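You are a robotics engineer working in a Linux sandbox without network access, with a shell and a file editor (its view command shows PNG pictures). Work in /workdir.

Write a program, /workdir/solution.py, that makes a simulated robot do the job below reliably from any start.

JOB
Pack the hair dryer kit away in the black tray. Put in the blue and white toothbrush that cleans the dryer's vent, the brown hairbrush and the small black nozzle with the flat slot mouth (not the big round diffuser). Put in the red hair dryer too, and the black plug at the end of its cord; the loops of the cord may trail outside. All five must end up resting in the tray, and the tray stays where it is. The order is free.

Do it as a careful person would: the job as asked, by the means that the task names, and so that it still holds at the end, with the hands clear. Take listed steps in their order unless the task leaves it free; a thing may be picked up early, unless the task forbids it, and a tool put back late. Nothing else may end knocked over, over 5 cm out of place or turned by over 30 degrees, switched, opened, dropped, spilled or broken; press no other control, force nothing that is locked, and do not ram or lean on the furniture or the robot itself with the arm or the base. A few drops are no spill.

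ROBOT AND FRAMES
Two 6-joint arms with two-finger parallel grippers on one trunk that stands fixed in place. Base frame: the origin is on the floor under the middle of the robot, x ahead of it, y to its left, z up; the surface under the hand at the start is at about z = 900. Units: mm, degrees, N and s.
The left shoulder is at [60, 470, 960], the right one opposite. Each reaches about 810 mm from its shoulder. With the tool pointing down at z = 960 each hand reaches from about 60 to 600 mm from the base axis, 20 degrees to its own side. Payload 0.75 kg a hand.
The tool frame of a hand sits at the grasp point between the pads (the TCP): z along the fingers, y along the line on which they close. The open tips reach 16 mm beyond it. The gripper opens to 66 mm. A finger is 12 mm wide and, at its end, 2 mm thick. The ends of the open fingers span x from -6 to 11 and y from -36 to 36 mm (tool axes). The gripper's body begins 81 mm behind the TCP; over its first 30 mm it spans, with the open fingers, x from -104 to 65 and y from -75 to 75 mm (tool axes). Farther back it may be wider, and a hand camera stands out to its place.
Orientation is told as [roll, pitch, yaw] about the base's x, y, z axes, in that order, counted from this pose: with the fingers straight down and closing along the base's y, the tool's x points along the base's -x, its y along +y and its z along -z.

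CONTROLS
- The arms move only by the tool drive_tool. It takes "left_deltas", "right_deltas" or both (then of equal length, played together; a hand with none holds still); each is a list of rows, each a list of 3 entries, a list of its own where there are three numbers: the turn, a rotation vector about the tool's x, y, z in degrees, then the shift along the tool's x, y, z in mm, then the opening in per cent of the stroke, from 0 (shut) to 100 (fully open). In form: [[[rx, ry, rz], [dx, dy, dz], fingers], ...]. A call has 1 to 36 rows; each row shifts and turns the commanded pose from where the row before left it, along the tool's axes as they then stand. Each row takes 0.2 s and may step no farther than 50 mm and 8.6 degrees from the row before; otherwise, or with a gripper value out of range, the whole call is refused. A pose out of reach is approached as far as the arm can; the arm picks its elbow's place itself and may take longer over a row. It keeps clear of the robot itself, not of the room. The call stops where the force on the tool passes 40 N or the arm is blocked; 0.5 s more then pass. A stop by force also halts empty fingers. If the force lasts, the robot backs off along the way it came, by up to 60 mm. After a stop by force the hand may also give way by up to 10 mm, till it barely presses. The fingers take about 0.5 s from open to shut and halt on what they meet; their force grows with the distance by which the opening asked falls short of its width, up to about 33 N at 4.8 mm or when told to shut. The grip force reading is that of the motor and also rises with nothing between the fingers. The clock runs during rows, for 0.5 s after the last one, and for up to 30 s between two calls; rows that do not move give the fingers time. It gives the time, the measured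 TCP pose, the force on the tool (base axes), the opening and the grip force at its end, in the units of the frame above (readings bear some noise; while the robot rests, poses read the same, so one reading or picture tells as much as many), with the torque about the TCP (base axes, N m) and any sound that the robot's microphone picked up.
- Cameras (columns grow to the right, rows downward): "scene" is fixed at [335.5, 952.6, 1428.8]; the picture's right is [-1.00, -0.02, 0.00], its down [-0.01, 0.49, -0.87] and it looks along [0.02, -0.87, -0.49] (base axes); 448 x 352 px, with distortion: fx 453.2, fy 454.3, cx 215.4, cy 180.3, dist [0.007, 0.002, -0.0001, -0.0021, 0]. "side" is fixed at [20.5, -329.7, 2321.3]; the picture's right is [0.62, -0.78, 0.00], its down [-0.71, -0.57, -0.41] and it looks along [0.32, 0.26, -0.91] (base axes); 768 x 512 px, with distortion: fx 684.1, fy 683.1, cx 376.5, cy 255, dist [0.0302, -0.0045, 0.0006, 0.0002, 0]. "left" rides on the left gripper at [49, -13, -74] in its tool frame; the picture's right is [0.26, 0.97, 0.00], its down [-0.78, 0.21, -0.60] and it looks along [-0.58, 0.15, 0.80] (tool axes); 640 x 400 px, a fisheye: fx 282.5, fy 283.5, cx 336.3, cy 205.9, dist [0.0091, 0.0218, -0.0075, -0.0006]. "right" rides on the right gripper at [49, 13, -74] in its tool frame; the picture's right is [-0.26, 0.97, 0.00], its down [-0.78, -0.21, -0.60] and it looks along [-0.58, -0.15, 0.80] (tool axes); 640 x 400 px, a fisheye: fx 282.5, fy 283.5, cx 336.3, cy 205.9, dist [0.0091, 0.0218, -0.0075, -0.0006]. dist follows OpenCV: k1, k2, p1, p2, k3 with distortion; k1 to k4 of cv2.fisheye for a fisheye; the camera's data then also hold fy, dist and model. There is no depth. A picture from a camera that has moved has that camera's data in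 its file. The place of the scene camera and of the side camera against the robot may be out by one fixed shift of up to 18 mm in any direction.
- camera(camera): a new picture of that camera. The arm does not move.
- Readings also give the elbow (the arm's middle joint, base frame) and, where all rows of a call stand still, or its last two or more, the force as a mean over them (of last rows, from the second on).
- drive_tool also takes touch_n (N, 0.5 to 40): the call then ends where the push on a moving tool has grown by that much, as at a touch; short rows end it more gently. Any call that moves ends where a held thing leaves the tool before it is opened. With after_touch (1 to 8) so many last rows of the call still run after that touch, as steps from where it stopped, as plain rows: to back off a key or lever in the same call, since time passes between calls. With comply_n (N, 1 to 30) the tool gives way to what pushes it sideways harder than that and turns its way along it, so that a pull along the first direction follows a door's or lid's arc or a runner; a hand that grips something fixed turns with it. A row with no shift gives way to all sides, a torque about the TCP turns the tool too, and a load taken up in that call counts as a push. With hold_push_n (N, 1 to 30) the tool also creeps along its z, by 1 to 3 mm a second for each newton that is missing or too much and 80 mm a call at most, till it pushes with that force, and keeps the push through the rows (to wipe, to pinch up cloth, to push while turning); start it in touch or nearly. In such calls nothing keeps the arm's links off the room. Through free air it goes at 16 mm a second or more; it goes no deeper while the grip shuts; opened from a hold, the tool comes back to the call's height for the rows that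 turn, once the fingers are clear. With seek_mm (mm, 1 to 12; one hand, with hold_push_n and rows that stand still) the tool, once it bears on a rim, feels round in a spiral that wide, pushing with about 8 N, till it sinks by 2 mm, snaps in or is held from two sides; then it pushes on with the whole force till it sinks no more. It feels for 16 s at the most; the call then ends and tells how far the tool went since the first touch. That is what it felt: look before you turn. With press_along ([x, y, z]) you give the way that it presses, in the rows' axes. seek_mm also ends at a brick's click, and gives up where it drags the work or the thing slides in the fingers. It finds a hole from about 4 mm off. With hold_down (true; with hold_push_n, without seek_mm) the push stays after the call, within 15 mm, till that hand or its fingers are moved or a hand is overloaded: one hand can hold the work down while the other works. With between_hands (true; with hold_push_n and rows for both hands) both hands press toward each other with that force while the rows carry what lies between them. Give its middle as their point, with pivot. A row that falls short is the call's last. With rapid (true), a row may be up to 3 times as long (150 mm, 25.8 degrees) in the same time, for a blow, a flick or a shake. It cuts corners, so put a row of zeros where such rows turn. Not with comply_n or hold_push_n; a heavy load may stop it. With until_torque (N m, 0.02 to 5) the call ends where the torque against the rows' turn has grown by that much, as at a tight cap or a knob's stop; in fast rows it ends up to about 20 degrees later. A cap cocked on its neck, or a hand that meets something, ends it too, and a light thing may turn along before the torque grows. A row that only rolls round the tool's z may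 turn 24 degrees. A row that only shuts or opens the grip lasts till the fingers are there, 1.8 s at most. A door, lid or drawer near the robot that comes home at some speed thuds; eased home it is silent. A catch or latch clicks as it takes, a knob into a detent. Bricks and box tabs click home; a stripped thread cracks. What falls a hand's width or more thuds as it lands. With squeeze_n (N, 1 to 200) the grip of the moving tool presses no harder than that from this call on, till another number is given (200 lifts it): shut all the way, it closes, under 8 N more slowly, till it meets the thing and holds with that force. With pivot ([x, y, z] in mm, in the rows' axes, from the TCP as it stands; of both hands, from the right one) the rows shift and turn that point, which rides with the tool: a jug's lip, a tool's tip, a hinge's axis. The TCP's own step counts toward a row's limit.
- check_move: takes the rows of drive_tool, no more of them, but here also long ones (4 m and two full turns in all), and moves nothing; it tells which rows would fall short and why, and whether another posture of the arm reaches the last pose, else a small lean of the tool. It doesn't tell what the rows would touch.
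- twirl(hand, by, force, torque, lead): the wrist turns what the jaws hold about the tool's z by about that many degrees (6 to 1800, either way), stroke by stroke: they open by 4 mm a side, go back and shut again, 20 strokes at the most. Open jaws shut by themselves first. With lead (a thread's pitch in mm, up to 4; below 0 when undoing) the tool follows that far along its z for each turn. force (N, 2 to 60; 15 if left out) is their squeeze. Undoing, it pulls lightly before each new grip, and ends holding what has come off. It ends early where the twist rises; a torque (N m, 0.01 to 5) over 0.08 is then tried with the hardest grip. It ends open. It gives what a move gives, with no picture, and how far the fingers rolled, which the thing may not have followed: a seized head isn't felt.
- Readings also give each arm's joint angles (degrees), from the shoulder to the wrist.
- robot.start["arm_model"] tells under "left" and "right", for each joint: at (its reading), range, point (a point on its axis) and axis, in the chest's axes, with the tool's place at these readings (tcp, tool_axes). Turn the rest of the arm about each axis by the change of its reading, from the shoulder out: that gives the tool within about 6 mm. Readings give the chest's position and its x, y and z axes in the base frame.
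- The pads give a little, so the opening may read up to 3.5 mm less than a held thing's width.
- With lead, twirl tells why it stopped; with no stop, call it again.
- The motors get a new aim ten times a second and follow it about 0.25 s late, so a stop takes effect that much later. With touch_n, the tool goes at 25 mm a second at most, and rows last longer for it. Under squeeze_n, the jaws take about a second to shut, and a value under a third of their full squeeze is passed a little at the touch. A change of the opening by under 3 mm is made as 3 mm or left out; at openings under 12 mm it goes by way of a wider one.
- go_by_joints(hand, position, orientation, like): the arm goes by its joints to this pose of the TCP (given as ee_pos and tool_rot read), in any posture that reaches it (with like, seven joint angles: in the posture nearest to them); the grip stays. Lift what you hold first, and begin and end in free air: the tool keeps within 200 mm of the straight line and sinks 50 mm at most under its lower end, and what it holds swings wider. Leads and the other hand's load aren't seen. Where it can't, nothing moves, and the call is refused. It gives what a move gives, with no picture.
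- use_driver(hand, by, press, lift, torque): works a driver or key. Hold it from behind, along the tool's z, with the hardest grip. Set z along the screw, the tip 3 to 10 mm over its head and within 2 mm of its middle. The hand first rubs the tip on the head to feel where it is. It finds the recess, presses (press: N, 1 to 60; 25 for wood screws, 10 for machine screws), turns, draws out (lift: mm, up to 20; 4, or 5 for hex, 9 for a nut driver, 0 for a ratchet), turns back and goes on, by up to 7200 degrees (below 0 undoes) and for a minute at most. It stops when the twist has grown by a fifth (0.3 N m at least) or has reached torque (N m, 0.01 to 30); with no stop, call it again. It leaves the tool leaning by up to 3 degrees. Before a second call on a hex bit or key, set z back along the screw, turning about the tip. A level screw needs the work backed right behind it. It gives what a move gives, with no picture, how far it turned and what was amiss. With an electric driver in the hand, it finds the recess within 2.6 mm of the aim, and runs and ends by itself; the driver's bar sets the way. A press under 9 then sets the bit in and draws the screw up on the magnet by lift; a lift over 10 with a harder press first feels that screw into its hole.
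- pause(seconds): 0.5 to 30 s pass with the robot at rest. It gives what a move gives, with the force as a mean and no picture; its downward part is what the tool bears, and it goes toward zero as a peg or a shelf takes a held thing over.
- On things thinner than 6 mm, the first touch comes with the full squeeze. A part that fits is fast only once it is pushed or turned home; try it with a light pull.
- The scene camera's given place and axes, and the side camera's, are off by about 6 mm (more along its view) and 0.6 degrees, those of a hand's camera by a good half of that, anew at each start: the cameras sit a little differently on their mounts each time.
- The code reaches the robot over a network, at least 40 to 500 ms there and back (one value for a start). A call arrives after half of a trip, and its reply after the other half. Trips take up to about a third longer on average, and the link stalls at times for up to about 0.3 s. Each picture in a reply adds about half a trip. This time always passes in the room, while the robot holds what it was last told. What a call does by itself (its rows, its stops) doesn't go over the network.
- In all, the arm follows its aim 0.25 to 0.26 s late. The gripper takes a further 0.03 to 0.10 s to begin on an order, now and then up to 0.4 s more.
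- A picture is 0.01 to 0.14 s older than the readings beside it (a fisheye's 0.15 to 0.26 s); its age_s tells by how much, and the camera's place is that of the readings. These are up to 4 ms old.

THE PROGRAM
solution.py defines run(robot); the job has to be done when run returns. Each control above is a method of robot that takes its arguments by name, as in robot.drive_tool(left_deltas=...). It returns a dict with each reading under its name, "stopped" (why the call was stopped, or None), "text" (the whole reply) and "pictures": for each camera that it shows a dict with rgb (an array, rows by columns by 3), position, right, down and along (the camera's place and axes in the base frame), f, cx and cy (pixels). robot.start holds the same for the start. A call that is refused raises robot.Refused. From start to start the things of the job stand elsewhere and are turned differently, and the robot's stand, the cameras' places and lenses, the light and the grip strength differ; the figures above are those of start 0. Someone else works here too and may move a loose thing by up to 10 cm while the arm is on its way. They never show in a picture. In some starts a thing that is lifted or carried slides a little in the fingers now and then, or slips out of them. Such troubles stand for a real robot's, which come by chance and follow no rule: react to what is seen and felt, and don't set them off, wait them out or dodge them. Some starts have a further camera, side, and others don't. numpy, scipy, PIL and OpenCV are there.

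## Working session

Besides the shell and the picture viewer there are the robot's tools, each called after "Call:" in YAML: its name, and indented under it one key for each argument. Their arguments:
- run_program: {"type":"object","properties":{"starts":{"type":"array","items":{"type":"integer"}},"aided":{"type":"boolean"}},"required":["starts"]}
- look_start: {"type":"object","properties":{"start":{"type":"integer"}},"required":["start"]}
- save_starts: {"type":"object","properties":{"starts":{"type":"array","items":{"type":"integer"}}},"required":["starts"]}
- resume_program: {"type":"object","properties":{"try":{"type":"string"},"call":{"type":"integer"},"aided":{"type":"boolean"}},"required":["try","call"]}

Start 0 reads:
time_s: 0.0
left_ee_pos: [326.0, 262.9, 1116.8]
left_tool_rot: [0.4, 0.4, 0.0]
left_wrist_force: [-0.1, 0.0, -0.9]
left_torque: [-0.03, -0.09, -0.01]
left_gripper_width: 65.9
left_grasp_force: 0.0
left_joint angles: [37.9, -2.9, 0.0, 82.6, 0.0, 101.0, 37.9]
left_elbow: [95.0, 442.9, 1262.8]
right_ee_pos: [288.3, -38.9, 1114.7]
right_tool_rot: [-0.5, 0.2, 0.0]
right_wrist_force: [2.1, 4.4, 3.1]
right_torque: [-0.1, 0.05, 0.0]
right_gripper_width: 65.9
right_grasp_force: 0.0
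right_joint angles: [62.1, 39.1, 0.0, 18.8, 0.0, 122.6, 62.1]
right_elbow: [170.0, -261.9, 1155.1]
chest position: [0.2, 0.0, 959.9]
chest axes: [[1.0, -0.0002, 0.0], [0.0002, 1.0, 0.0], [0.0, 0.0, 1.0]]
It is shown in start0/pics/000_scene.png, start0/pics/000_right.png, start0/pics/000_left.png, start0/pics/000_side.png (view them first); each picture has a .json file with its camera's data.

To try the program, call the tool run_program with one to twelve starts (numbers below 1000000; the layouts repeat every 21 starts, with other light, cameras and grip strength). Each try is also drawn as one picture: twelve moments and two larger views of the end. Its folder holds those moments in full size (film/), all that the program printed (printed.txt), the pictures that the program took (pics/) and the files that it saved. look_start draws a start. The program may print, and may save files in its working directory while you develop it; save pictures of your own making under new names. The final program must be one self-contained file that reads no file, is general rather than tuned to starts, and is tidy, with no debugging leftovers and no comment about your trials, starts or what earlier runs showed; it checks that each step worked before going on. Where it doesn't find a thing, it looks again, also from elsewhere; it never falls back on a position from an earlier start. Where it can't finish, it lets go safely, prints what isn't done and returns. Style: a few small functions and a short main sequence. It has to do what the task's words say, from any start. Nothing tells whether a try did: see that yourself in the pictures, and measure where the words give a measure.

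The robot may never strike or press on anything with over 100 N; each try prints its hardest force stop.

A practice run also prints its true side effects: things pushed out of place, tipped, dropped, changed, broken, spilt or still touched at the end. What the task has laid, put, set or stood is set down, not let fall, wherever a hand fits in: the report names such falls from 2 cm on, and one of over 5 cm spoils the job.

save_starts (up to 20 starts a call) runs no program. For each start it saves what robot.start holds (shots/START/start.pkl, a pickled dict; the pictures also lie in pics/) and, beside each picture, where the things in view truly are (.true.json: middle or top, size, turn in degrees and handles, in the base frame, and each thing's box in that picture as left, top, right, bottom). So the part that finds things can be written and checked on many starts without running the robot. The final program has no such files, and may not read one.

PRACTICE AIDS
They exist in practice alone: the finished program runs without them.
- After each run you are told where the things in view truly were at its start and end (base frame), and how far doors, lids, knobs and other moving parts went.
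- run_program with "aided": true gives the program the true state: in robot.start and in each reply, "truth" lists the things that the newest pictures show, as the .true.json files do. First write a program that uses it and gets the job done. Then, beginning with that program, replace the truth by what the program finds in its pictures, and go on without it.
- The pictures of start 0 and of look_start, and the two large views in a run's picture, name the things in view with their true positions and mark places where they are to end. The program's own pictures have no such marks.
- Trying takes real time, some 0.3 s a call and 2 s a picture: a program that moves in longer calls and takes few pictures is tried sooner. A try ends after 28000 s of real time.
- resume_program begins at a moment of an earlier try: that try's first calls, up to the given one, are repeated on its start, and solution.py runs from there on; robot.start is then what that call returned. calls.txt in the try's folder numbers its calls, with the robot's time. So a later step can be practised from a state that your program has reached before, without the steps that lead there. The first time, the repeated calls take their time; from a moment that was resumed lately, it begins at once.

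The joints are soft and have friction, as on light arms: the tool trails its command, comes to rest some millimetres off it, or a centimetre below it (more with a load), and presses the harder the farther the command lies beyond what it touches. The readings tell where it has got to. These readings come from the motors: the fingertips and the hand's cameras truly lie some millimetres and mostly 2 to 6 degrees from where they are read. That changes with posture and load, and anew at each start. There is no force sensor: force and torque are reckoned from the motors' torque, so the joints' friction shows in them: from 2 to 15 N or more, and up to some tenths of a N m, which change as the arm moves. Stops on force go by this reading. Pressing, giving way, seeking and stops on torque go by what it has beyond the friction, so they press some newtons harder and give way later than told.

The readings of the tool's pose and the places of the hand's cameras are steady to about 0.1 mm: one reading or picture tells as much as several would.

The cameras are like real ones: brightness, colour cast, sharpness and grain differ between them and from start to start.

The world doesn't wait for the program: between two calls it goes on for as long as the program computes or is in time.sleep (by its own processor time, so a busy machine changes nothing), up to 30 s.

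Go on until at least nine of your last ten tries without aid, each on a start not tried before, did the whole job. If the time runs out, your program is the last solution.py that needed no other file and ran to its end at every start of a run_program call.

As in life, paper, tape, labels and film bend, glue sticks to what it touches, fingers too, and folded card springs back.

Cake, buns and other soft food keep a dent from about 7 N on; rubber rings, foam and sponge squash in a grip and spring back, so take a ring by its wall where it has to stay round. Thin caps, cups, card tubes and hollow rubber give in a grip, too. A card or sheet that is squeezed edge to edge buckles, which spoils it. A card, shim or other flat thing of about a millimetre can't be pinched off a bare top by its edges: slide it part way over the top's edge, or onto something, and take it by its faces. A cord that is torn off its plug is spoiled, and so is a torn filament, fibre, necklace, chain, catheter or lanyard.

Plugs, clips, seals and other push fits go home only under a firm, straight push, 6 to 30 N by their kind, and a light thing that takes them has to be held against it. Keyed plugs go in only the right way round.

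```bash
cd /workdir; ls -laR . | head -50; cat start0/pics/*.json; nproc; free -g; python3 -c "import cv2, numpy, scipy; print(cv2.__version__, numpy.__version__, scipy.__version__)"; pip list 2>/dev/null
```

```text
.:
total 16
drwxr-xr-x  4 agent agent 4096 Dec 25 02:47 .
drwxr-xr-x 22 root  root  4096 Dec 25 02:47 ..
drwxr-xr-x  2 agent agent 4096 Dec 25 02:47 pics
drwxr-xr-x  3 agent agent 4096 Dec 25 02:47 start0

./pics:
total 8
drwxr-xr-x 2 agent agent 4096 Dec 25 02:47 .
drwxr-xr-x 4 agent agent 4096 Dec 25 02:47 ..

./start0:
total 12
drwxr-xr-x 3 agent agent 4096 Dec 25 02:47 .
drwxr-xr-x 4 agent agent 4096 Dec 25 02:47 ..
drwxr-xr-x 2 agent agent 4096 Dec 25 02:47 pics

./start0/pics:
total 1356
drwxr-xr-x 2 agent agent   4096 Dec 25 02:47 .
drwxr-xr-x 3 agent agent   4096 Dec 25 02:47 ..
-rw-r--r-- 1 agent agent    272 Jan  1  1970 000_left.json
-rw-r--r-- 1 agent agent 321605 Jan  1  1970 000_left.png
-rw-r--r-- 1 agent agent    273 Jan  1  1970 000_right.json
-rw-r--r-- 1 agent agent 299375 Jan  1  1970 000_right.png
-rw-r--r-- 1 agent agent    274 Jan  1  1970 000_scene.json
-rw-r--r-- 1 agent agent 206031 Jan  1  1970 000_scene.png
-rw-r--r-- 1 agent agent    272 Jan  1  1970 000_side.json
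-rw-r--r-- 1 agent agent 524899 Jan  1  1970 000_side.png
{"position": [279.5, 248.7, 1190.1], "right": [-0.2563, 0.9665, 0.0086], "down": [0.7799, 0.2014, 0.5926], "along": [0.571, 0.1586, -0.8054], "f": 282.5, "cx": 336.3, "cy": 205.9, "fy": 283.5, "dist": [0.0091, 0.0218, -0.0075, -0.0006], "model": "fisheye", "age_s": 0.209}{"position": [239.3, -24.9, 1188.3], "right": [0.2562, 0.9666, -0.0086], "down": [0.777, -0.2006, 0.5966], "along": [0.575, -0.1596, -0.8025], "f": 282.5, "cx": 336.3, "cy": 205.9, "fy": 283.5, "dist": [0.0091, 0.0218, -0.0075, -0.0006], "model": "fisheye", "age_s": 0.224}{"position": [335.5, 952.6, 1428.8], "right": [-0.9997, -0.0244, 0.0], "down": [-0.0119, 0.4887, -0.8724], "along": [0.0212, -0.8721, -0.4888], "f": 453.2, "cx": 215.4, "cy": 180.3, "fy": 454.3, "dist": [0.007, 0.002, -0.0001, -0.0021, 0], "model": "radial", "age_s": 0.064}{"position": [20.5, -329.7, 2321.3], "right": [0.6213, -0.7836, 0.0], "down": [-0.7141, -0.5662, -0.4117], "along": [0.3226, 0.2558, -0.9113], "f": 684.1, "cx": 376.5, "cy": 255.0, "fy": 683.1, "dist": [0.0302, -0.0045, 0.0006, 0.0002, 0], "model": "radial", "age_s": 0.1}2
               total        used        free      shared  buff/cache   available
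Mem:               3           0           3           0           0           3
Swap:              0           0           0
4.12.0 2.3.5 1.16.1
```

View /workdir/start0/pics/000_scene.png

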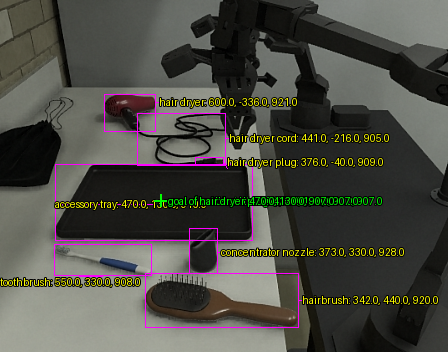

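View /workdir/start0/pics/000_side.png

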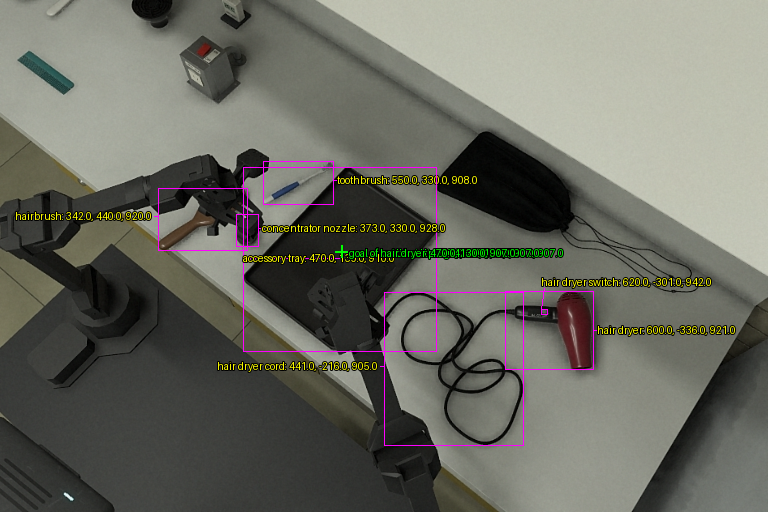

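View /workdir/start0/pics/000_left.png

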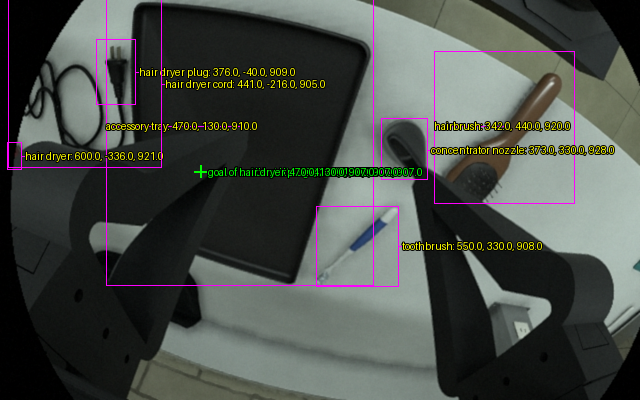

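View /workdir/start0/pics/000_right.png

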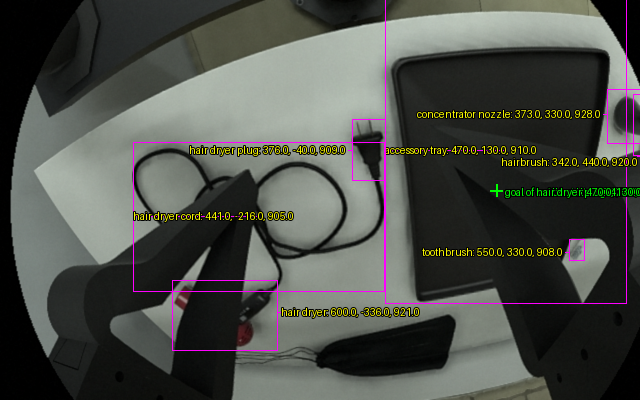

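Call:
save_starts:
  starts: [0,1,2,3,4,5,6,7,8,9,10,11,12,13,14,15,16,17,18,19]

```text
shots/0: start.pkl, pics/000_scene.true.json, pics/000_right.true.json, pics/000_left.true.json, pics/000_side.true.json
shots/1: start.pkl, pics/000_scene.true.json, pics/000_right.true.json, pics/000_left.true.json, pics/000_side.true.json
shots/2: start.pkl, pics/000_scene.true.json, pics/000_right.true.json, pics/000_left.true.json, pics/000_side.true.json
shots/3: start.pkl, pics/000_scene.true.json, pics/000_right.true.json, pics/000_left.true.json, pics/000_side.true.json
shots/4: start.pkl, pics/000_scene.true.json, pics/000_right.true.json, pics/000_left.true.json, pics/000_side.true.json
shots/5: start.pkl, pics/000_scene.true.json, pics/000_right.true.json, pics/000_left.true.json, pics/000_side.true.json
shots/6: start.pkl, pics/000_scene.true.json, pics/000_right.true.json, pics/000_left.true.json, pics/000_side.true.json
shots/7: start.pkl, pics/000_scene.true.json, pics/000_right.true.json, pics/000_left.true.json, pics/000_side.true.json
shots/8: start.pkl, pics/000_scene.true.json, pics/000_right.true.json, pics/000_left.true.json, pics/000_side.true.json
shots/9: start.pkl, pics/000_scene.true.json, pics/000_right.true.json, pics/000_left.true.json, pics/000_side.true.json
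shots/10: start.pkl, pics/000_scene.true.json, pics/000_right.true.json, pics/000_left.true.json, pics/000_side.true.json
shots/11: start.pkl, pics/000_scene.true.json, pics/000_right.true.json, pics/000_left.true.json, pics/000_side.true.json
shots/12: start.pkl, pics/000_scene.true.json, pics/000_right.true.json, pics/000_left.true.json, pics/000_side.true.json
shots/13: start.pkl, pics/000_scene.true.json, pics/000_right.true.json, pics/000_left.true.json, pics/000_side.true.json
shots/14: start.pkl, pics/000_scene.true.json, pics/000_right.true.json, pics/000_left.true.json, pics/000_side.true.json
shots/15: start.pkl, pics/000_scene.true.json, pics/000_right.true.json, pics/000_left.true.json, pics/000_side.true.json
shots/16: start.pkl, pics/000_scene.true.json, pics/000_right.true.json, pics/000_left.true.json, pics/000_side.true.json
shots/17: start.pkl, pics/000_scene.true.json, pics/000_right.true.json, pics/000_left.true.json, pics/000_side.true.json
shots/18: start.pkl, pics/000_scene.true.json, pics/000_right.true.json, pics/000_left.true.json, pics/000_side.true.json
shots/19: start.pkl, pics/000_scene.true.json, pics/000_right.true.json, pics/000_left.true.json, pics/000_side.true.json
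```

Call:
save_starts:
  starts: [20,21,22,23,24,25,26,27,28,29,30,31,32,33,34,35,36,37,38,39]

```text
shots/20: start.pkl, pics/000_scene.true.json, pics/000_right.true.json, pics/000_left.true.json, pics/000_side.true.json
shots/21: start.pkl, pics/000_scene.true.json, pics/000_right.true.json, pics/000_left.true.json, pics/000_side.true.json
shots/22: start.pkl, pics/000_scene.true.json, pics/000_right.true.json, pics/000_left.true.json, pics/000_side.true.json
shots/23: start.pkl, pics/000_scene.true.json, pics/000_right.true.json, pics/000_left.true.json, pics/000_side.true.json
shots/24: start.pkl, pics/000_scene.true.json, pics/000_right.true.json, pics/000_left.true.json, pics/000_side.true.json
shots/25: start.pkl, pics/000_scene.true.json, pics/000_right.true.json, pics/000_left.true.json, pics/000_side.true.json
shots/26: start.pkl, pics/000_scene.true.json, pics/000_right.true.json, pics/000_left.true.json, pics/000_side.true.json
shots/27: start.pkl, pics/000_scene.true.json, pics/000_right.true.json, pics/000_left.true.json, pics/000_side.true.json
shots/28: start.pkl, pics/000_scene.true.json, pics/000_right.true.json, pics/000_left.true.json, pics/000_side.true.json
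shots/29: start.pkl, pics/000_scene.true.json, pics/000_right.true.json, pics/000_left.true.json, pics/000_side.true.json
shots/30: start.pkl, pics/000_scene.true.json, pics/000_right.true.json, pics/000_left.true.json, pics/000_side.true.json
shots/31: start.pkl, pics/000_scene.true.json, pics/000_right.true.json, pics/000_left.true.json, pics/000_side.true.json
shots/32: start.pkl, pics/000_scene.true.json, pics/000_right.true.json, pics/000_left.true.json, pics/000_side.true.json
shots/33: start.pkl, pics/000_scene.true.json, pics/000_right.true.json, pics/000_left.true.json, pics/000_side.true.json
shots/34: start.pkl, pics/000_scene.true.json, pics/000_right.true.json, pics/000_left.true.json, pics/000_side.true.json
shots/35: start.pkl, pics/000_scene.true.json, pics/000_right.true.json, pics/000_left.true.json, pics/000_side.true.json
shots/36: start.pkl, pics/000_scene.true.json, pics/000_right.true.json, pics/000_left.true.json, pics/000_side.true.json
shots/37: start.pkl, pics/000_scene.true.json, pics/000_right.true.json, pics/000_left.true.json, pics/000_side.true.json
shots/38: start.pkl, pics/000_scene.true.json, pics/000_right.true.json, pics/000_left.true.json, pics/000_side.true.json
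shots/39: start.pkl, pics/000_scene.true.json, pics/000_right.true.json, pics/000_left.true.json, pics/000_side.true.json
```

```bash
cd /workdir; mkdir -p dev v; cat > dev/ls_starts.py <<'E'
import pickle, json, glob, os, sys
import numpy as np
for s in range(int(sys.argv[1]),int(sys.argv[2])):
    d=pickle.load(open(f'shots/{s}/start.pkl','rb'))
    th={}
    for f in glob.glob(f'shots/{s}/pics/*.true.json'):
        for t in json.load(open(f))['things']: th[t['name']]=t
    print(s,[k for k in('scene','side') if k in d], 'L',d['left_ee_pos'],'R',d['right_ee_pos'], 'scene',d['scene']['position'])
    for n,t in sorted(th.items()):
        if 'switch' in n or 'cord' in n: continue
        print('    ',n,t['centre'],t.get('size'),t.get('yaw'),t.get('tilt'),t.get('handles'))
E
python3 dev/ls_starts.py 0 21
```

```text
Traceback (most recent call last):
  File "/workdir/dev/ls_starts.py", line 8, in <module>
    print(s,[k for k in('scene','side') if k in d], 'L',d['left_ee_pos'],'R',d['right_ee_pos'], 'scene',d['scene']['position'])
                                                                                                        ~^^^^^^^^^
KeyError: 'scene'
```

```bash
cd /workdir; python3 -c "
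import pickle
for s in range(40):
    d=pickle.load(open(f'shots/{s}/start.pkl','rb')); print(s,[k for k in d if k in ('pictures','scene','side','left','right')], list(d.get('pictures',{})))
"
```

```text
0 ['pictures'] ['scene', 'right', 'left', 'side']
1 ['pictures'] ['scene', 'right', 'left', 'side']
2 ['pictures'] ['scene', 'right', 'left', 'side']
3 ['pictures'] ['scene', 'right', 'left', 'side']
4 ['pictures'] ['scene', 'right', 'left', 'side']
5 ['pictures'] ['scene', 'right', 'left', 'side']
6 ['pictures'] ['scene', 'right', 'left', 'side']
7 ['pictures'] ['scene', 'right', 'left', 'side']
8 ['pictures'] ['scene', 'right', 'left', 'side']
9 ['pictures'] ['scene', 'right', 'left', 'side']
10 ['pictures'] ['scene', 'right', 'left', 'side']
11 ['pictures'] ['scene', 'right', 'left', 'side']
12 ['pictures'] ['scene', 'right', 'left', 'side']
13 ['pictures'] ['scene', 'right', 'left', 'side']
14 ['pictures'] ['scene', 'right', 'left', 'side']
15 ['pictures'] ['scene', 'right', 'left', 'side']
16 ['pictures'] ['scene', 'right', 'left', 'side']
17 ['pictures'] ['scene', 'right', 'left', 'side']
18 ['pictures'] ['scene', 'right', 'left', 'side']
19 ['pictures'] ['scene', 'right', 'left', 'side']
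20 ['pictures'] ['scene', 'right', 'left', 'side']
21 ['pictures'] ['scene', 'right', 'left', 'side']
22 ['pictures'] ['scene', 'right', 'left', 'side']
23 ['pictures'] ['scene', 'right', 'left', 'side']
24 ['pictures'] ['scene', 'right', 'left', 'side']
25 ['pictures'] ['scene', 'right', 'left', 'side']
26 ['pictures'] ['scene', 'right', 'left', 'side']
27 ['pictures'] ['scene', 'right', 'left', 'side']
28 ['pictures'] ['scene', 'right', 'left', 'side']
29 ['pictures'] ['scene', 'right', 'left', 'side']
30 ['pictures'] ['scene', 'right', 'left', 'side']
31 ['pictures'] ['scene', 'right', 'left', 'side']
32 ['pictures'] ['scene', 'right', 'left', 'side']
33 ['pictures'] ['scene', 'right', 'left', 'side']
34 ['pictures'] ['scene', 'right', 'left', 'side']
35 ['pictures'] ['scene', 'right', 'left', 'side']
36 ['pictures'] ['scene', 'right', 'left', 'side']
37 ['pictures'] ['scene', 'right', 'left', 'side']
38 ['pictures'] ['scene', 'right', 'left', 'side']
39 ['pictures'] ['scene', 'right', 'left', 'side']
```

```bash
cd /workdir; sed -i "s/d\['scene'\]\['position'\]/d['pictures']['scene']['position'], d['pictures']['side']['position']/; s/\[k for k in('scene','side') if k in d\], //" dev/ls_starts.py; python3 dev/ls_starts.py 0 23
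```

```text
0 L [326.0, 262.9, 1116.8] R [288.3, -38.9, 1114.7] scene [ 335.5  952.6 1428.8] [  20.5 -329.7 2321.3]
     accessory tray [470.0, 130.0, 910.0] [270.0, 370.0, 20.0] -90.0 0 None
     concentrator nozzle [373.0, 330.0, 928.0] [64.0, 48.0, 56.0] -122.0 0 None
     hair dryer [600.0, -336.0, 921.0] [174.0, 72.0, 162.0] 130.0 98 None
     hair dryer plug [376.0, -40.0, 909.0] [34.0, 18.0, 69.0] 92.0 93 None
     hairbrush [342.0, 440.0, 920.0] [234.0, 68.0, 40.0] -12.0 3 [[273.0, 454.0, 909.0]]
     toothbrush [550.0, 330.0, 908.0] [190.0, 15.0, 17.0] -18.0 0 [[514.0, 342.0, 904.0]]
1 L [280.9, 216.1, 1151.0] R [300.6, -469.9, 1158.1] scene [ 621.2 1011.5 1419.2] [ 136.1 -205.9 2032.6]
     accessory tray [470.0, 80.0, 910.0] [270.0, 370.0, 20.0] -90.0 0 None
     concentrator nozzle [364.0, 280.0, 928.0] [64.0, 48.0, 56.0] 154.0 0 None
     hair dryer [600.0, -386.0, 921.0] [174.0, 72.0, 162.0] 130.0 98 None
     hair dryer plug [376.0, -90.0, 909.0] [34.0, 18.0, 69.0] 92.0 93 None
     hairbrush [469.0, 493.0, 920.0] [234.0, 68.0, 40.0] -36.0 3 [[412.0, 534.0, 909.0]]
     toothbrush [546.0, 265.0, 908.0] [190.0, 15.0, 17.0] -16.0 0 [[509.0, 275.0, 904.0]]
2 L [310.7, 169.6, 1116.5] R [272.9, -97.8, 1116.5] scene [ 542.9 1007.  1312.3] [ 117.9  -43.1 2061.7]
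     accessory tray [470.0, 30.0, 910.0] [270.0, 370.0, 20.0] -90.0 0 None
     concentrator nozzle [342.0, 232.0, 928.0] [64.0, 48.0, 56.0] -19.0 0 None
     hair dryer [600.0, -436.0, 921.0] [174.0, 72.0, 162.0] 130.0 98 None
     hair dryer plug [376.0, -140.0, 909.0] [34.0, 18.0, 69.0] 92.0 93 None
     hairbrush [488.0, 430.0, 920.0] [234.0, 68.0, 40.0] -56.0 3 [[448.0, 488.0, 909.0]]
     toothbrush [544.0, 228.0, 908.0] [190.0, 15.0, 17.0] 3.0 0 [[506.0, 226.0, 904.0]]
3 L [294.9, 744.6, 1114.5] R [281.0, -73.2, 1115.9] scene [ 787.9 1098.  1503.1] [  16.8  -13.5 2145.4]
     accessory tray [470.0, 30.0, 910.0] [270.0, 370.0, 20.0] -90.0 0 None
     comb [400.0, 950.0, 902.0] [175.0, 40.0, 4.0] -90.0 0 None
     concentrator nozzle [340.0, 236.0, 928.0] [64.0, 48.0, 56.0] -151.0 0 None
     diffuser [700.0, 850.0, 939.0] [104.0, 104.0, 78.0] -90.0 0 None
     hair dryer [600.0, -436.0, 921.0] [174.0, 72.0, 162.0] 130.0 98 None
     hair dryer plug [376.0, -140.0, 909.0] [34.0, 18.0, 69.0] 92.0 93 None
     hairbrush [369.0, 388.0, 920.0] [234.0, 68.0, 40.0] 29.0 3 [[308.0, 353.0, 909.0]]
     toothbrush [581.0, 319.0, 908.0] [190.0, 15.0, 17.0] -81.0 0 [[575.0, 357.0, 904.0]]
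4 L [278.1, 756.2, 1112.2] R [285.6, -52.2, 1115.1] scene [ 755.5 1175.3 1372.1] [ 221.3  905.9 1828.1]
     accessory tray [567.0, 79.0, 910.0] [270.0, 370.0, 20.0] -89.0 0 None
     concentrator nozzle [419.0, 275.0, 928.0] [64.0, 48.0, 56.0] 0.0 0 None
     hair dryer [650.0, -386.0, 921.0] [174.0, 72.0, 162.0] 130.0 98 None
     hair dryer plug [426.0, -90.0, 909.0] [34.0, 18.0, 69.0] 92.0 93 None
     hairbrush [501.0, 498.0, 920.0] [234.0, 68.0, 40.0] -106.0 3 [[520.0, 566.0, 909.0]]
     toothbrush [575.0, 280.0, 908.0] [190.0, 15.0, 17.0] 27.0 0 [[541.0, 263.0, 904.0]]
5 L [324.8, 264.4, 1116.9] R [286.8, -48.2, 1114.9] scene [ 155.8 1333.2 1499.8] [ 184.1  -83.7 2086.6]
     accessory tray [520.0, 80.0, 910.0] [270.0, 370.0, 20.0] -90.0 0 None
     concentrator nozzle [393.0, 263.0, 928.0] [64.0, 48.0, 56.0] -174.0 0 None
     hair dryer [650.0, -386.0, 921.0] [174.0, 72.0, 162.0] 130.0 98 None
     hair dryer plug [426.0, -90.0, 909.0] [34.0, 18.0, 69.0] 92.0 93 None
     hairbrush [450.0, 491.0, 920.0] [234.0, 68.0, 40.0] 152.0 3 [[512.0, 459.0, 909.0]]
     toothbrush [598.0, 285.0, 908.0] [190.0, 15.0, 17.0] 19.0 0 [[562.0, 272.0, 904.0]]
6 L [199.0, 700.2, 1138.3] R [300.7, -470.5, 1158.9] scene [ 292.  1454.7 1547.9] [ 846.6  973.4 1620.9]
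     accessory tray [520.0, 130.0, 910.0] [270.0, 370.0, 20.0] -90.0 0 None
     concentrator nozzle [372.0, 344.0, 928.0] [64.0, 48.0, 56.0] 4.0 0 None
     hair dryer [650.0, -336.0, 921.0] [174.0, 72.0, 162.0] 130.0 98 None
     hair dryer plug [426.0, -40.0, 909.0] [34.0, 18.0, 69.0] 92.0 93 None
     hairbrush [432.0, 483.0, 920.0] [234.0, 68.0, 40.0] 150.0 3 [[493.0, 449.0, 909.0]]
     toothbrush [585.0, 340.0, 908.0] [190.0, 15.0, 17.0] -16.0 0 [[548.0, 350.0, 904.0]]
7 L [315.4, 161.3, 1116.8] R [283.7, -60.1, 1115.2] scene [ 557.9  913.9 1346.4] [ 688.1  504.8 1890.8]
     accessory tray [470.0, 30.0, 910.0] [270.0, 370.0, 20.0] -90.0 0 None
     concentrator nozzle [293.0, 341.0, 928.0] [64.0, 48.0, 56.0] -118.0 0 None
     hair dryer [600.0, -436.0, 921.0] [174.0, 72.0, 162.0] 130.0 98 None
     hair dryer plug [376.0, -140.0, 909.0] [34.0, 18.0, 69.0] 92.0 93 None
     hairbrush [543.0, 379.0, 920.0] [234.0, 68.0, 40.0] -156.0 3 [[606.0, 409.0, 909.0]]
     toothbrush [558.0, 246.0, 908.0] [190.0, 15.0, 17.0] 8.0 0 [[520.0, 241.0, 904.0]]
8 L [299.6, 189.1, 1116.5] R [300.1, -470.6, 1158.3] scene [ 103.8  973.2 1298.3] [ 185.4   69.7 2044. ]
     accessory tray [520.0, 130.0, 910.0] [270.0, 370.0, 20.0] -90.0 0 None
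     concentrator nozzle [372.0, 342.0, 928.0] [64.0, 48.0, 56.0] -166.0 0 None
     hair dryer [650.0, -336.0, 921.0] [174.0, 72.0, 162.0] 130.0 98 None
     hair dryer plug [426.0, -40.0, 909.0] [34.0, 18.0, 69.0] 92.0 93 None
     hairbrush [592.0, 493.0, 920.0] [234.0, 68.0, 40.0] -93.0 3 [[596.0, 563.0, 909.0]]
     toothbrush [566.0, 301.0, 908.0] [190.0, 15.0, 17.0] 9.0 0 [[529.0, 295.0, 904.0]]
9 L [225.1, 682.0, 1139.9] R [286.3, -48.1, 1115.5] scene [ 427.2 1128.9 1403.7] [  95.   220.9 2089.5]
     accessory tray [520.0, 80.0, 910.0] [270.0, 370.0, 20.0] -90.0 0 None
     concentrator nozzle [404.0, 272.0, 928.0] [64.0, 48.0, 56.0] 103.0 0 None
     hair dryer [650.0, -386.0, 921.0] [174.0, 72.0, 162.0] 130.0 98 None
     hair dryer plug [426.0, -90.0, 909.0] [34.0, 18.0, 69.0] 92.0 93 None
     hairbrush [579.0, 412.0, 920.0] [234.0, 68.0, 40.0] 5.0 3 [[509.0, 405.0, 909.0]]
     toothbrush [657.0, 277.0, 908.0] [190.0, 15.0, 17.0] -172.0 0 [[695.0, 282.0, 904.0]]
10 L [280.0, 758.4, 1111.6] R [287.5, -39.0, 1114.5] scene [ 635.7 1209.6 1382.1] [ 358.2 1343.7 1931.1]
     accessory tray [520.0, 80.0, 910.0] [270.0, 370.0, 20.0] -90.0 0 None
     comb [450.0, 1000.0, 902.0] [175.0, 40.0, 4.0] -90.0 0 None
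     concentrator nozzle [484.0, 272.0, 928.0] [64.0, 48.0, 56.0] 120.0 0 None
     hair dryer [650.0, -386.0, 921.0] [174.0, 72.0, 162.0] 130.0 98 None
     hair dryer plug [426.0, -90.0, 909.0] [34.0, 18.0, 69.0] 92.0 93 None
     hairbrush [381.0, 433.0, 920.0] [234.0, 68.0, 40.0] 46.0 3 [[333.0, 382.0, 909.0]]
     toothbrush [632.0, 270.0, 908.0] [190.0, 15.0, 17.0] 163.0 0 [[668.0, 259.0, 904.0]]
11 L [244.3, 779.7, 1113.2] R [300.7, -469.7, 1158.7] scene [-689.7  955.3 1457.4] [ 817.6 1046.1 1659.9]
     accessory tray [447.0, 137.0, 910.0] [270.0, 370.0, 20.0] 91.0 0 None
     comb [450.0, 1050.0, 902.0] [175.0, 40.0, 4.0] -90.0 0 None
     concentrator nozzle [444.0, 331.0, 928.0] [64.0, 48.0, 56.0] -83.0 0 None
     hair dryer [650.0, -336.0, 921.0] [174.0, 72.0, 162.0] 130.0 98 None
     hair dryer plug [426.0, -40.0, 909.0] [34.0, 18.0, 69.0] 92.0 93 None
     hairbrush [397.0, 476.0, 920.0] [234.0, 68.0, 40.0] 23.0 3 [[333.0, 448.0, 909.0]]
     toothbrush [631.0, 320.0, 908.0] [190.0, 15.0, 17.0] -11.0 0 [[594.0, 327.0, 904.0]]
12 L [312.7, 279.1, 1151.7] R [285.1, -54.7, 1114.6] scene [ 342.7 1456.4 1414.2] [ 702.3 1005.5 1601.9]
     accessory tray [520.0, 130.0, 910.0] [270.0, 370.0, 20.0] -90.0 0 None
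     concentrator nozzle [369.0, 315.0, 928.0] [64.0, 48.0, 56.0] 178.0 0 None
     hair dryer [650.0, -336.0, 921.0] [174.0, 72.0, 162.0] 130.0 98 None
     hair dryer plug [426.0, -40.0, 909.0] [34.0, 18.0, 69.0] 92.0 93 None
     hairbrush [518.0, 559.0, 920.0] [234.0, 68.0, 40.0] -53.0 3 [[475.0, 614.0, 909.0]]
     toothbrush [588.0, 359.0, 908.0] [190.0, 15.0, 17.0] 11.0 0 [[551.0, 352.0, 904.0]]
13 L [274.3, 758.5, 1110.4] R [285.5, -52.1, 1115.3] scene [ 540.6 1227.8 1252.5] [ 501.7  914.3 1872.1]
     accessory tray [520.0, 80.0, 910.0] [270.0, 370.0, 20.0] -90.0 0 None
     comb [450.0, 1000.0, 902.0] [175.0, 40.0, 4.0] -90.0 0 None
     concentrator nozzle [406.0, 372.0, 928.0] [64.0, 48.0, 56.0] -71.0 0 None
     hair dryer [650.0, -386.0, 921.0] [174.0, 72.0, 162.0] 130.0 98 None
     hair dryer plug [426.0, -90.0, 909.0] [34.0, 18.0, 69.0] 92.0 93 None
     hairbrush [569.0, 448.0, 920.0] [234.0, 68.0, 40.0] -51.0 3 [[524.0, 502.0, 909.0]]
     toothbrush [543.0, 272.0, 908.0] [190.0, 15.0, 17.0] 162.0 0 [[579.0, 260.0, 904.0]]
14 L [237.6, 671.4, 1111.4] R [267.6, -112.2, 1116.0] scene [ 670.2 1467.8 1335.8] [  93.1 -174.  2091. ]
     accessory tray [470.0, 30.0, 910.0] [270.0, 370.0, 20.0] -90.0 0 None
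     comb [400.0, 950.0, 902.0] [175.0, 40.0, 4.0] -90.0 0 None
     concentrator nozzle [292.0, 235.0, 928.0] [64.0, 48.0, 56.0] -85.0 0 None
     hair dryer [600.0, -436.0, 921.0] [174.0, 72.0, 162.0] 130.0 98 None
     hair dryer plug [376.0, -140.0, 909.0] [34.0, 18.0, 69.0] 92.0 93 None
     hairbrush [474.0, 451.0, 920.0] [234.0, 68.0, 40.0] -122.0 3 [[511.0, 511.0, 909.0]]
     toothbrush [516.0, 233.0, 908.0] [190.0, 15.0, 17.0] -11.0 0 [[479.0, 240.0, 904.0]]
15 L [251.5, 774.8, 1114.3] R [287.5, -39.8, 1115.6] scene [ 569.1 1234.1 1329. ] [ -58.1  799.4 1779.8]
     accessory tray [520.0, 130.0, 910.0] [270.0, 370.0, 20.0] -90.0 0 None
     comb [450.0, 1050.0, 902.0] [175.0, 40.0, 4.0] -90.0 0 None
     concentrator nozzle [344.0, 317.0, 928.0] [64.0, 48.0, 56.0] -138.0 0 None
     hair dryer [650.0, -336.0, 921.0] [174.0, 72.0, 162.0] 130.0 98 None
     hair dryer plug [426.0, -40.0, 909.0] [34.0, 18.0, 69.0] 92.0 93 None
     hairbrush [517.0, 502.0, 920.0] [234.0, 68.0, 40.0] 29.0 3 [[456.0, 467.0, 909.0]]
     toothbrush [648.0, 315.0, 908.0] [190.0, 15.0, 17.0] 14.0 0 [[611.0, 306.0, 904.0]]
16 L [307.8, 739.1, 1102.8] R [273.2, -97.5, 1115.4] scene [ 725.3 1503.3 1449.1] [ -11.8  724.4 1885.9]
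     accessory tray [470.0, 30.0, 910.0] [270.0, 370.0, 20.0] -90.0 0 None
     comb [400.0, 950.0, 902.0] [175.0, 40.0, 4.0] -90.0 0 None
     concentrator nozzle [279.0, 234.0, 928.0] [64.0, 48.0, 56.0] -109.0 0 None
     diffuser [700.0, 850.0, 939.0] [104.0, 104.0, 78.0] -90.0 0 None
     hair dryer [600.0, -436.0, 921.0] [174.0, 72.0, 162.0] 130.0 98 None
     hair dryer plug [376.0, -140.0, 909.0] [34.0, 18.0, 69.0] 92.0 93 None
     hairbrush [511.0, 381.0, 920.0] [234.0, 68.0, 40.0] -68.0 3 [[484.0, 447.0, 909.0]]
     toothbrush [482.0, 215.0, 908.0] [190.0, 15.0, 17.0] 173.0 0 [[520.0, 211.0, 904.0]]
17 L [280.5, 761.5, 1102.1] R [280.0, -75.3, 1115.9] scene [ 752.6 1153.8 1455.8] [ 606.8 -567.  1953.4]
     accessory tray [520.0, 80.0, 910.0] [270.0, 370.0, 20.0] -90.0 0 None
     comb [450.0, 1000.0, 902.0] [175.0, 40.0, 4.0] -90.0 0 None
     concentrator nozzle [410.0, 303.0, 928.0] [64.0, 48.0, 56.0] -7.0 0 None
     hair dryer [650.0, -386.0, 921.0] [174.0, 72.0, 162.0] 130.0 98 None
     hair dryer plug [426.0, -90.0, 909.0] [34.0, 18.0, 69.0] 92.0 93 None
     hairbrush [548.0, 437.0, 920.0] [234.0, 68.0, 40.0] -4.0 3 [[478.0, 442.0, 909.0]]
     toothbrush [618.0, 285.0, 908.0] [190.0, 15.0, 17.0] -154.0 0 [[652.0, 301.0, 904.0]]
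18 L [341.4, 333.6, 1117.7] R [300.7, -470.3, 1158.2] scene [ 499.2 1443.9 1454.2] [ 173.7  657.9 1931.5]
     accessory tray [470.0, 130.0, 910.0] [270.0, 370.0, 20.0] -90.0 0 None
     concentrator nozzle [277.0, 421.0, 928.0] [64.0, 48.0, 56.0] 139.0 0 None
     hair dryer [600.0, -336.0, 921.0] [174.0, 72.0, 162.0] 130.0 98 None
     hair dryer plug [376.0, -40.0, 909.0] [34.0, 18.0, 69.0] 92.0 93 None
     hairbrush [396.0, 534.0, 920.0] [234.0, 68.0, 40.0] 103.0 3 [[413.0, 465.0, 909.0]]
     toothbrush [614.0, 324.0, 908.0] [190.0, 15.0, 17.0] 177.0 0 [[652.0, 322.0, 904.0]]
19 L [297.0, 193.8, 1117.3] R [269.1, -108.0, 1115.6] scene [ 577.2  950.6 1256.7] [ 153.    93.4 2041. ]
     accessory tray [470.0, 30.0, 910.0] [270.0, 370.0, 20.0] -90.0 0 None
     concentrator nozzle [292.0, 237.0, 928.0] [64.0, 48.0, 56.0] -157.0 0 None
     hair dryer [600.0, -436.0, 921.0] [174.0, 72.0, 162.0] 130.0 98 None
     hair dryer plug [376.0, -140.0, 909.0] [34.0, 18.0, 69.0] 92.0 93 None
     hairbrush [420.0, 403.0, 920.0] [234.0, 68.0, 40.0] 19.0 3 [[354.0, 379.0, 909.0]]
     toothbrush [514.0, 274.0, 908.0] [190.0, 15.0, 17.0] -164.0 0 [[550.0, 285.0, 904.0]]
20 L [354.4, 357.7, 1117.4] R [284.3, -59.5, 1115.4] scene [ 409.7  995.4 1464. ] [ 154.6  198.  2036.7]
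     accessory tray [448.0, 129.0, 910.0] [270.0, 370.0, 20.0] -91.0 0 None
     concentrator nozzle [294.0, 344.0, 928.0] [64.0, 48.0, 56.0] -60.0 0 None
     hair dryer [600.0, -336.0, 921.0] [174.0, 72.0, 162.0] 130.0 98 None
     hair dryer plug [376.0, -40.0, 909.0] [34.0, 18.0, 69.0] 92.0 93 None
     hairbrush [465.0, 475.0, 920.0] [234.0, 68.0, 40.0] -39.0 3 [[410.0, 519.0, 909.0]]
     toothbrush [540.0, 321.0, 908.0] [190.0, 15.0, 17.0] 161.0 0 [[576.0, 309.0, 904.0]]
21 L [340.7, 288.7, 1116.9] R [300.8, -470.3, 1157.8] scene [ 689.9  955.7 1251.1] [  44.1  -43.4 1998.8]
     accessory tray [470.0, 130.0, 910.0] [270.0, 370.0, 20.0] -90.0 0 None
     concentrator nozzle [373.0, 330.0, 928.0] [64.0, 48.0, 56.0] -122.0 0 None
     fan wheel [664.0, -345.0, 939.0] None None None None
     hair dryer [600.0, -336.0, 921.0] [174.0, 72.0, 162.0] 130.0 98 None
     hair dryer plug [376.0, -40.0, 909.0] [34.0, 18.0, 69.0] 92.0 93 None
     hairbrush [342.0, 440.0, 920.0] [234.0, 68.0, 40.0] -12.0 3 [[273.0, 454.0, 909.0]]
     toothbrush [550.0, 330.0, 908.0] [190.0, 15.0, 17.0] -18.0 0 [[514.0, 342.0, 904.0]]
22 L [305.2, 180.5, 1116.0] R [285.8, -51.3, 1114.9] scene [ 341.3 1031.7 1360.7] [ 152.   194.2 2057.7]
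     accessory tray [470.0, 80.0, 910.0] [270.0, 370.0, 20.0] -90.0 0 None
     concentrator nozzle [364.0, 280.0, 928.0] [64.0, 48.0, 56.0] 154.0 0 None
     hair dryer [600.0, -386.0, 921.0] [174.0, 72.0, 162.0] 130.0 98 None
     hair dryer plug [376.0, -90.0, 909.0] [34.0, 18.0, 69.0] 92.0 93 None
     hairbrush [469.0, 493.0, 920.0] [234.0, 68.0, 40.0] -36.0 3 [[412.0, 534.0, 909.0]]
     toothbrush [546.0, 265.0, 908.0] [190.0, 15.0, 17.0] -16.0 0 [[509.0, 275.0, 904.0]]
```

```bash
cd /workdir; cat > dev/sheet.py <<'E'
import cv2, numpy as np, sys
def sheet(ims, cols, w=None, labels=None):
    out=[]
    for i,im in enumerate(ims):
        if w: im=cv2.resize(im,(w,int(round(w*im.shape[0]/im.shape[1]))),interpolation=cv2.INTER_AREA)
        else: im=im.copy()
        if labels: cv2.putText(im,str(labels[i]),(4,16),0,0.55,(0,255,255),2)
        out.append(im)
    H=max(i.shape[0] for i in out); W=max(i.shape[1] for i in out)
    rows=-(-len(out)//cols)
    S=np.zeros((rows*H,cols*W,3),np.uint8)
    for i,im in enumerate(out):
        S[i//cols*H:i//cols*H+im.shape[0], i%cols*W:i%cols*W+im.shape[1]]=im
    return S
if __name__=='__main__':
    out,cols,w=sys.argv[1],int(sys.argv[2]),int(sys.argv[3])
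    fs=sys.argv[4:]
    cv2.imwrite(out,sheet([cv2.imread(f) for f in fs],cols,w,[f.replace('/pics','').replace('.png','')[-26:] for f in fs]))
E
python3 dev/sheet.py v/a.png 3 640 shots/{1,2,3,4,5,6,7,8,9,10,11,12}/pics/000_side.png
python3 dev/sheet.py v/b.png 4 448 shots/{1,2,3,4,5,6,7,8,9,10,11,12}/pics/000_scene.png
python3 dev/sheet.py v/c.png 3 640 shots/{1,2,3,4,5,6}/pics/000_{left,right}.png
```

```text
(no output)
```

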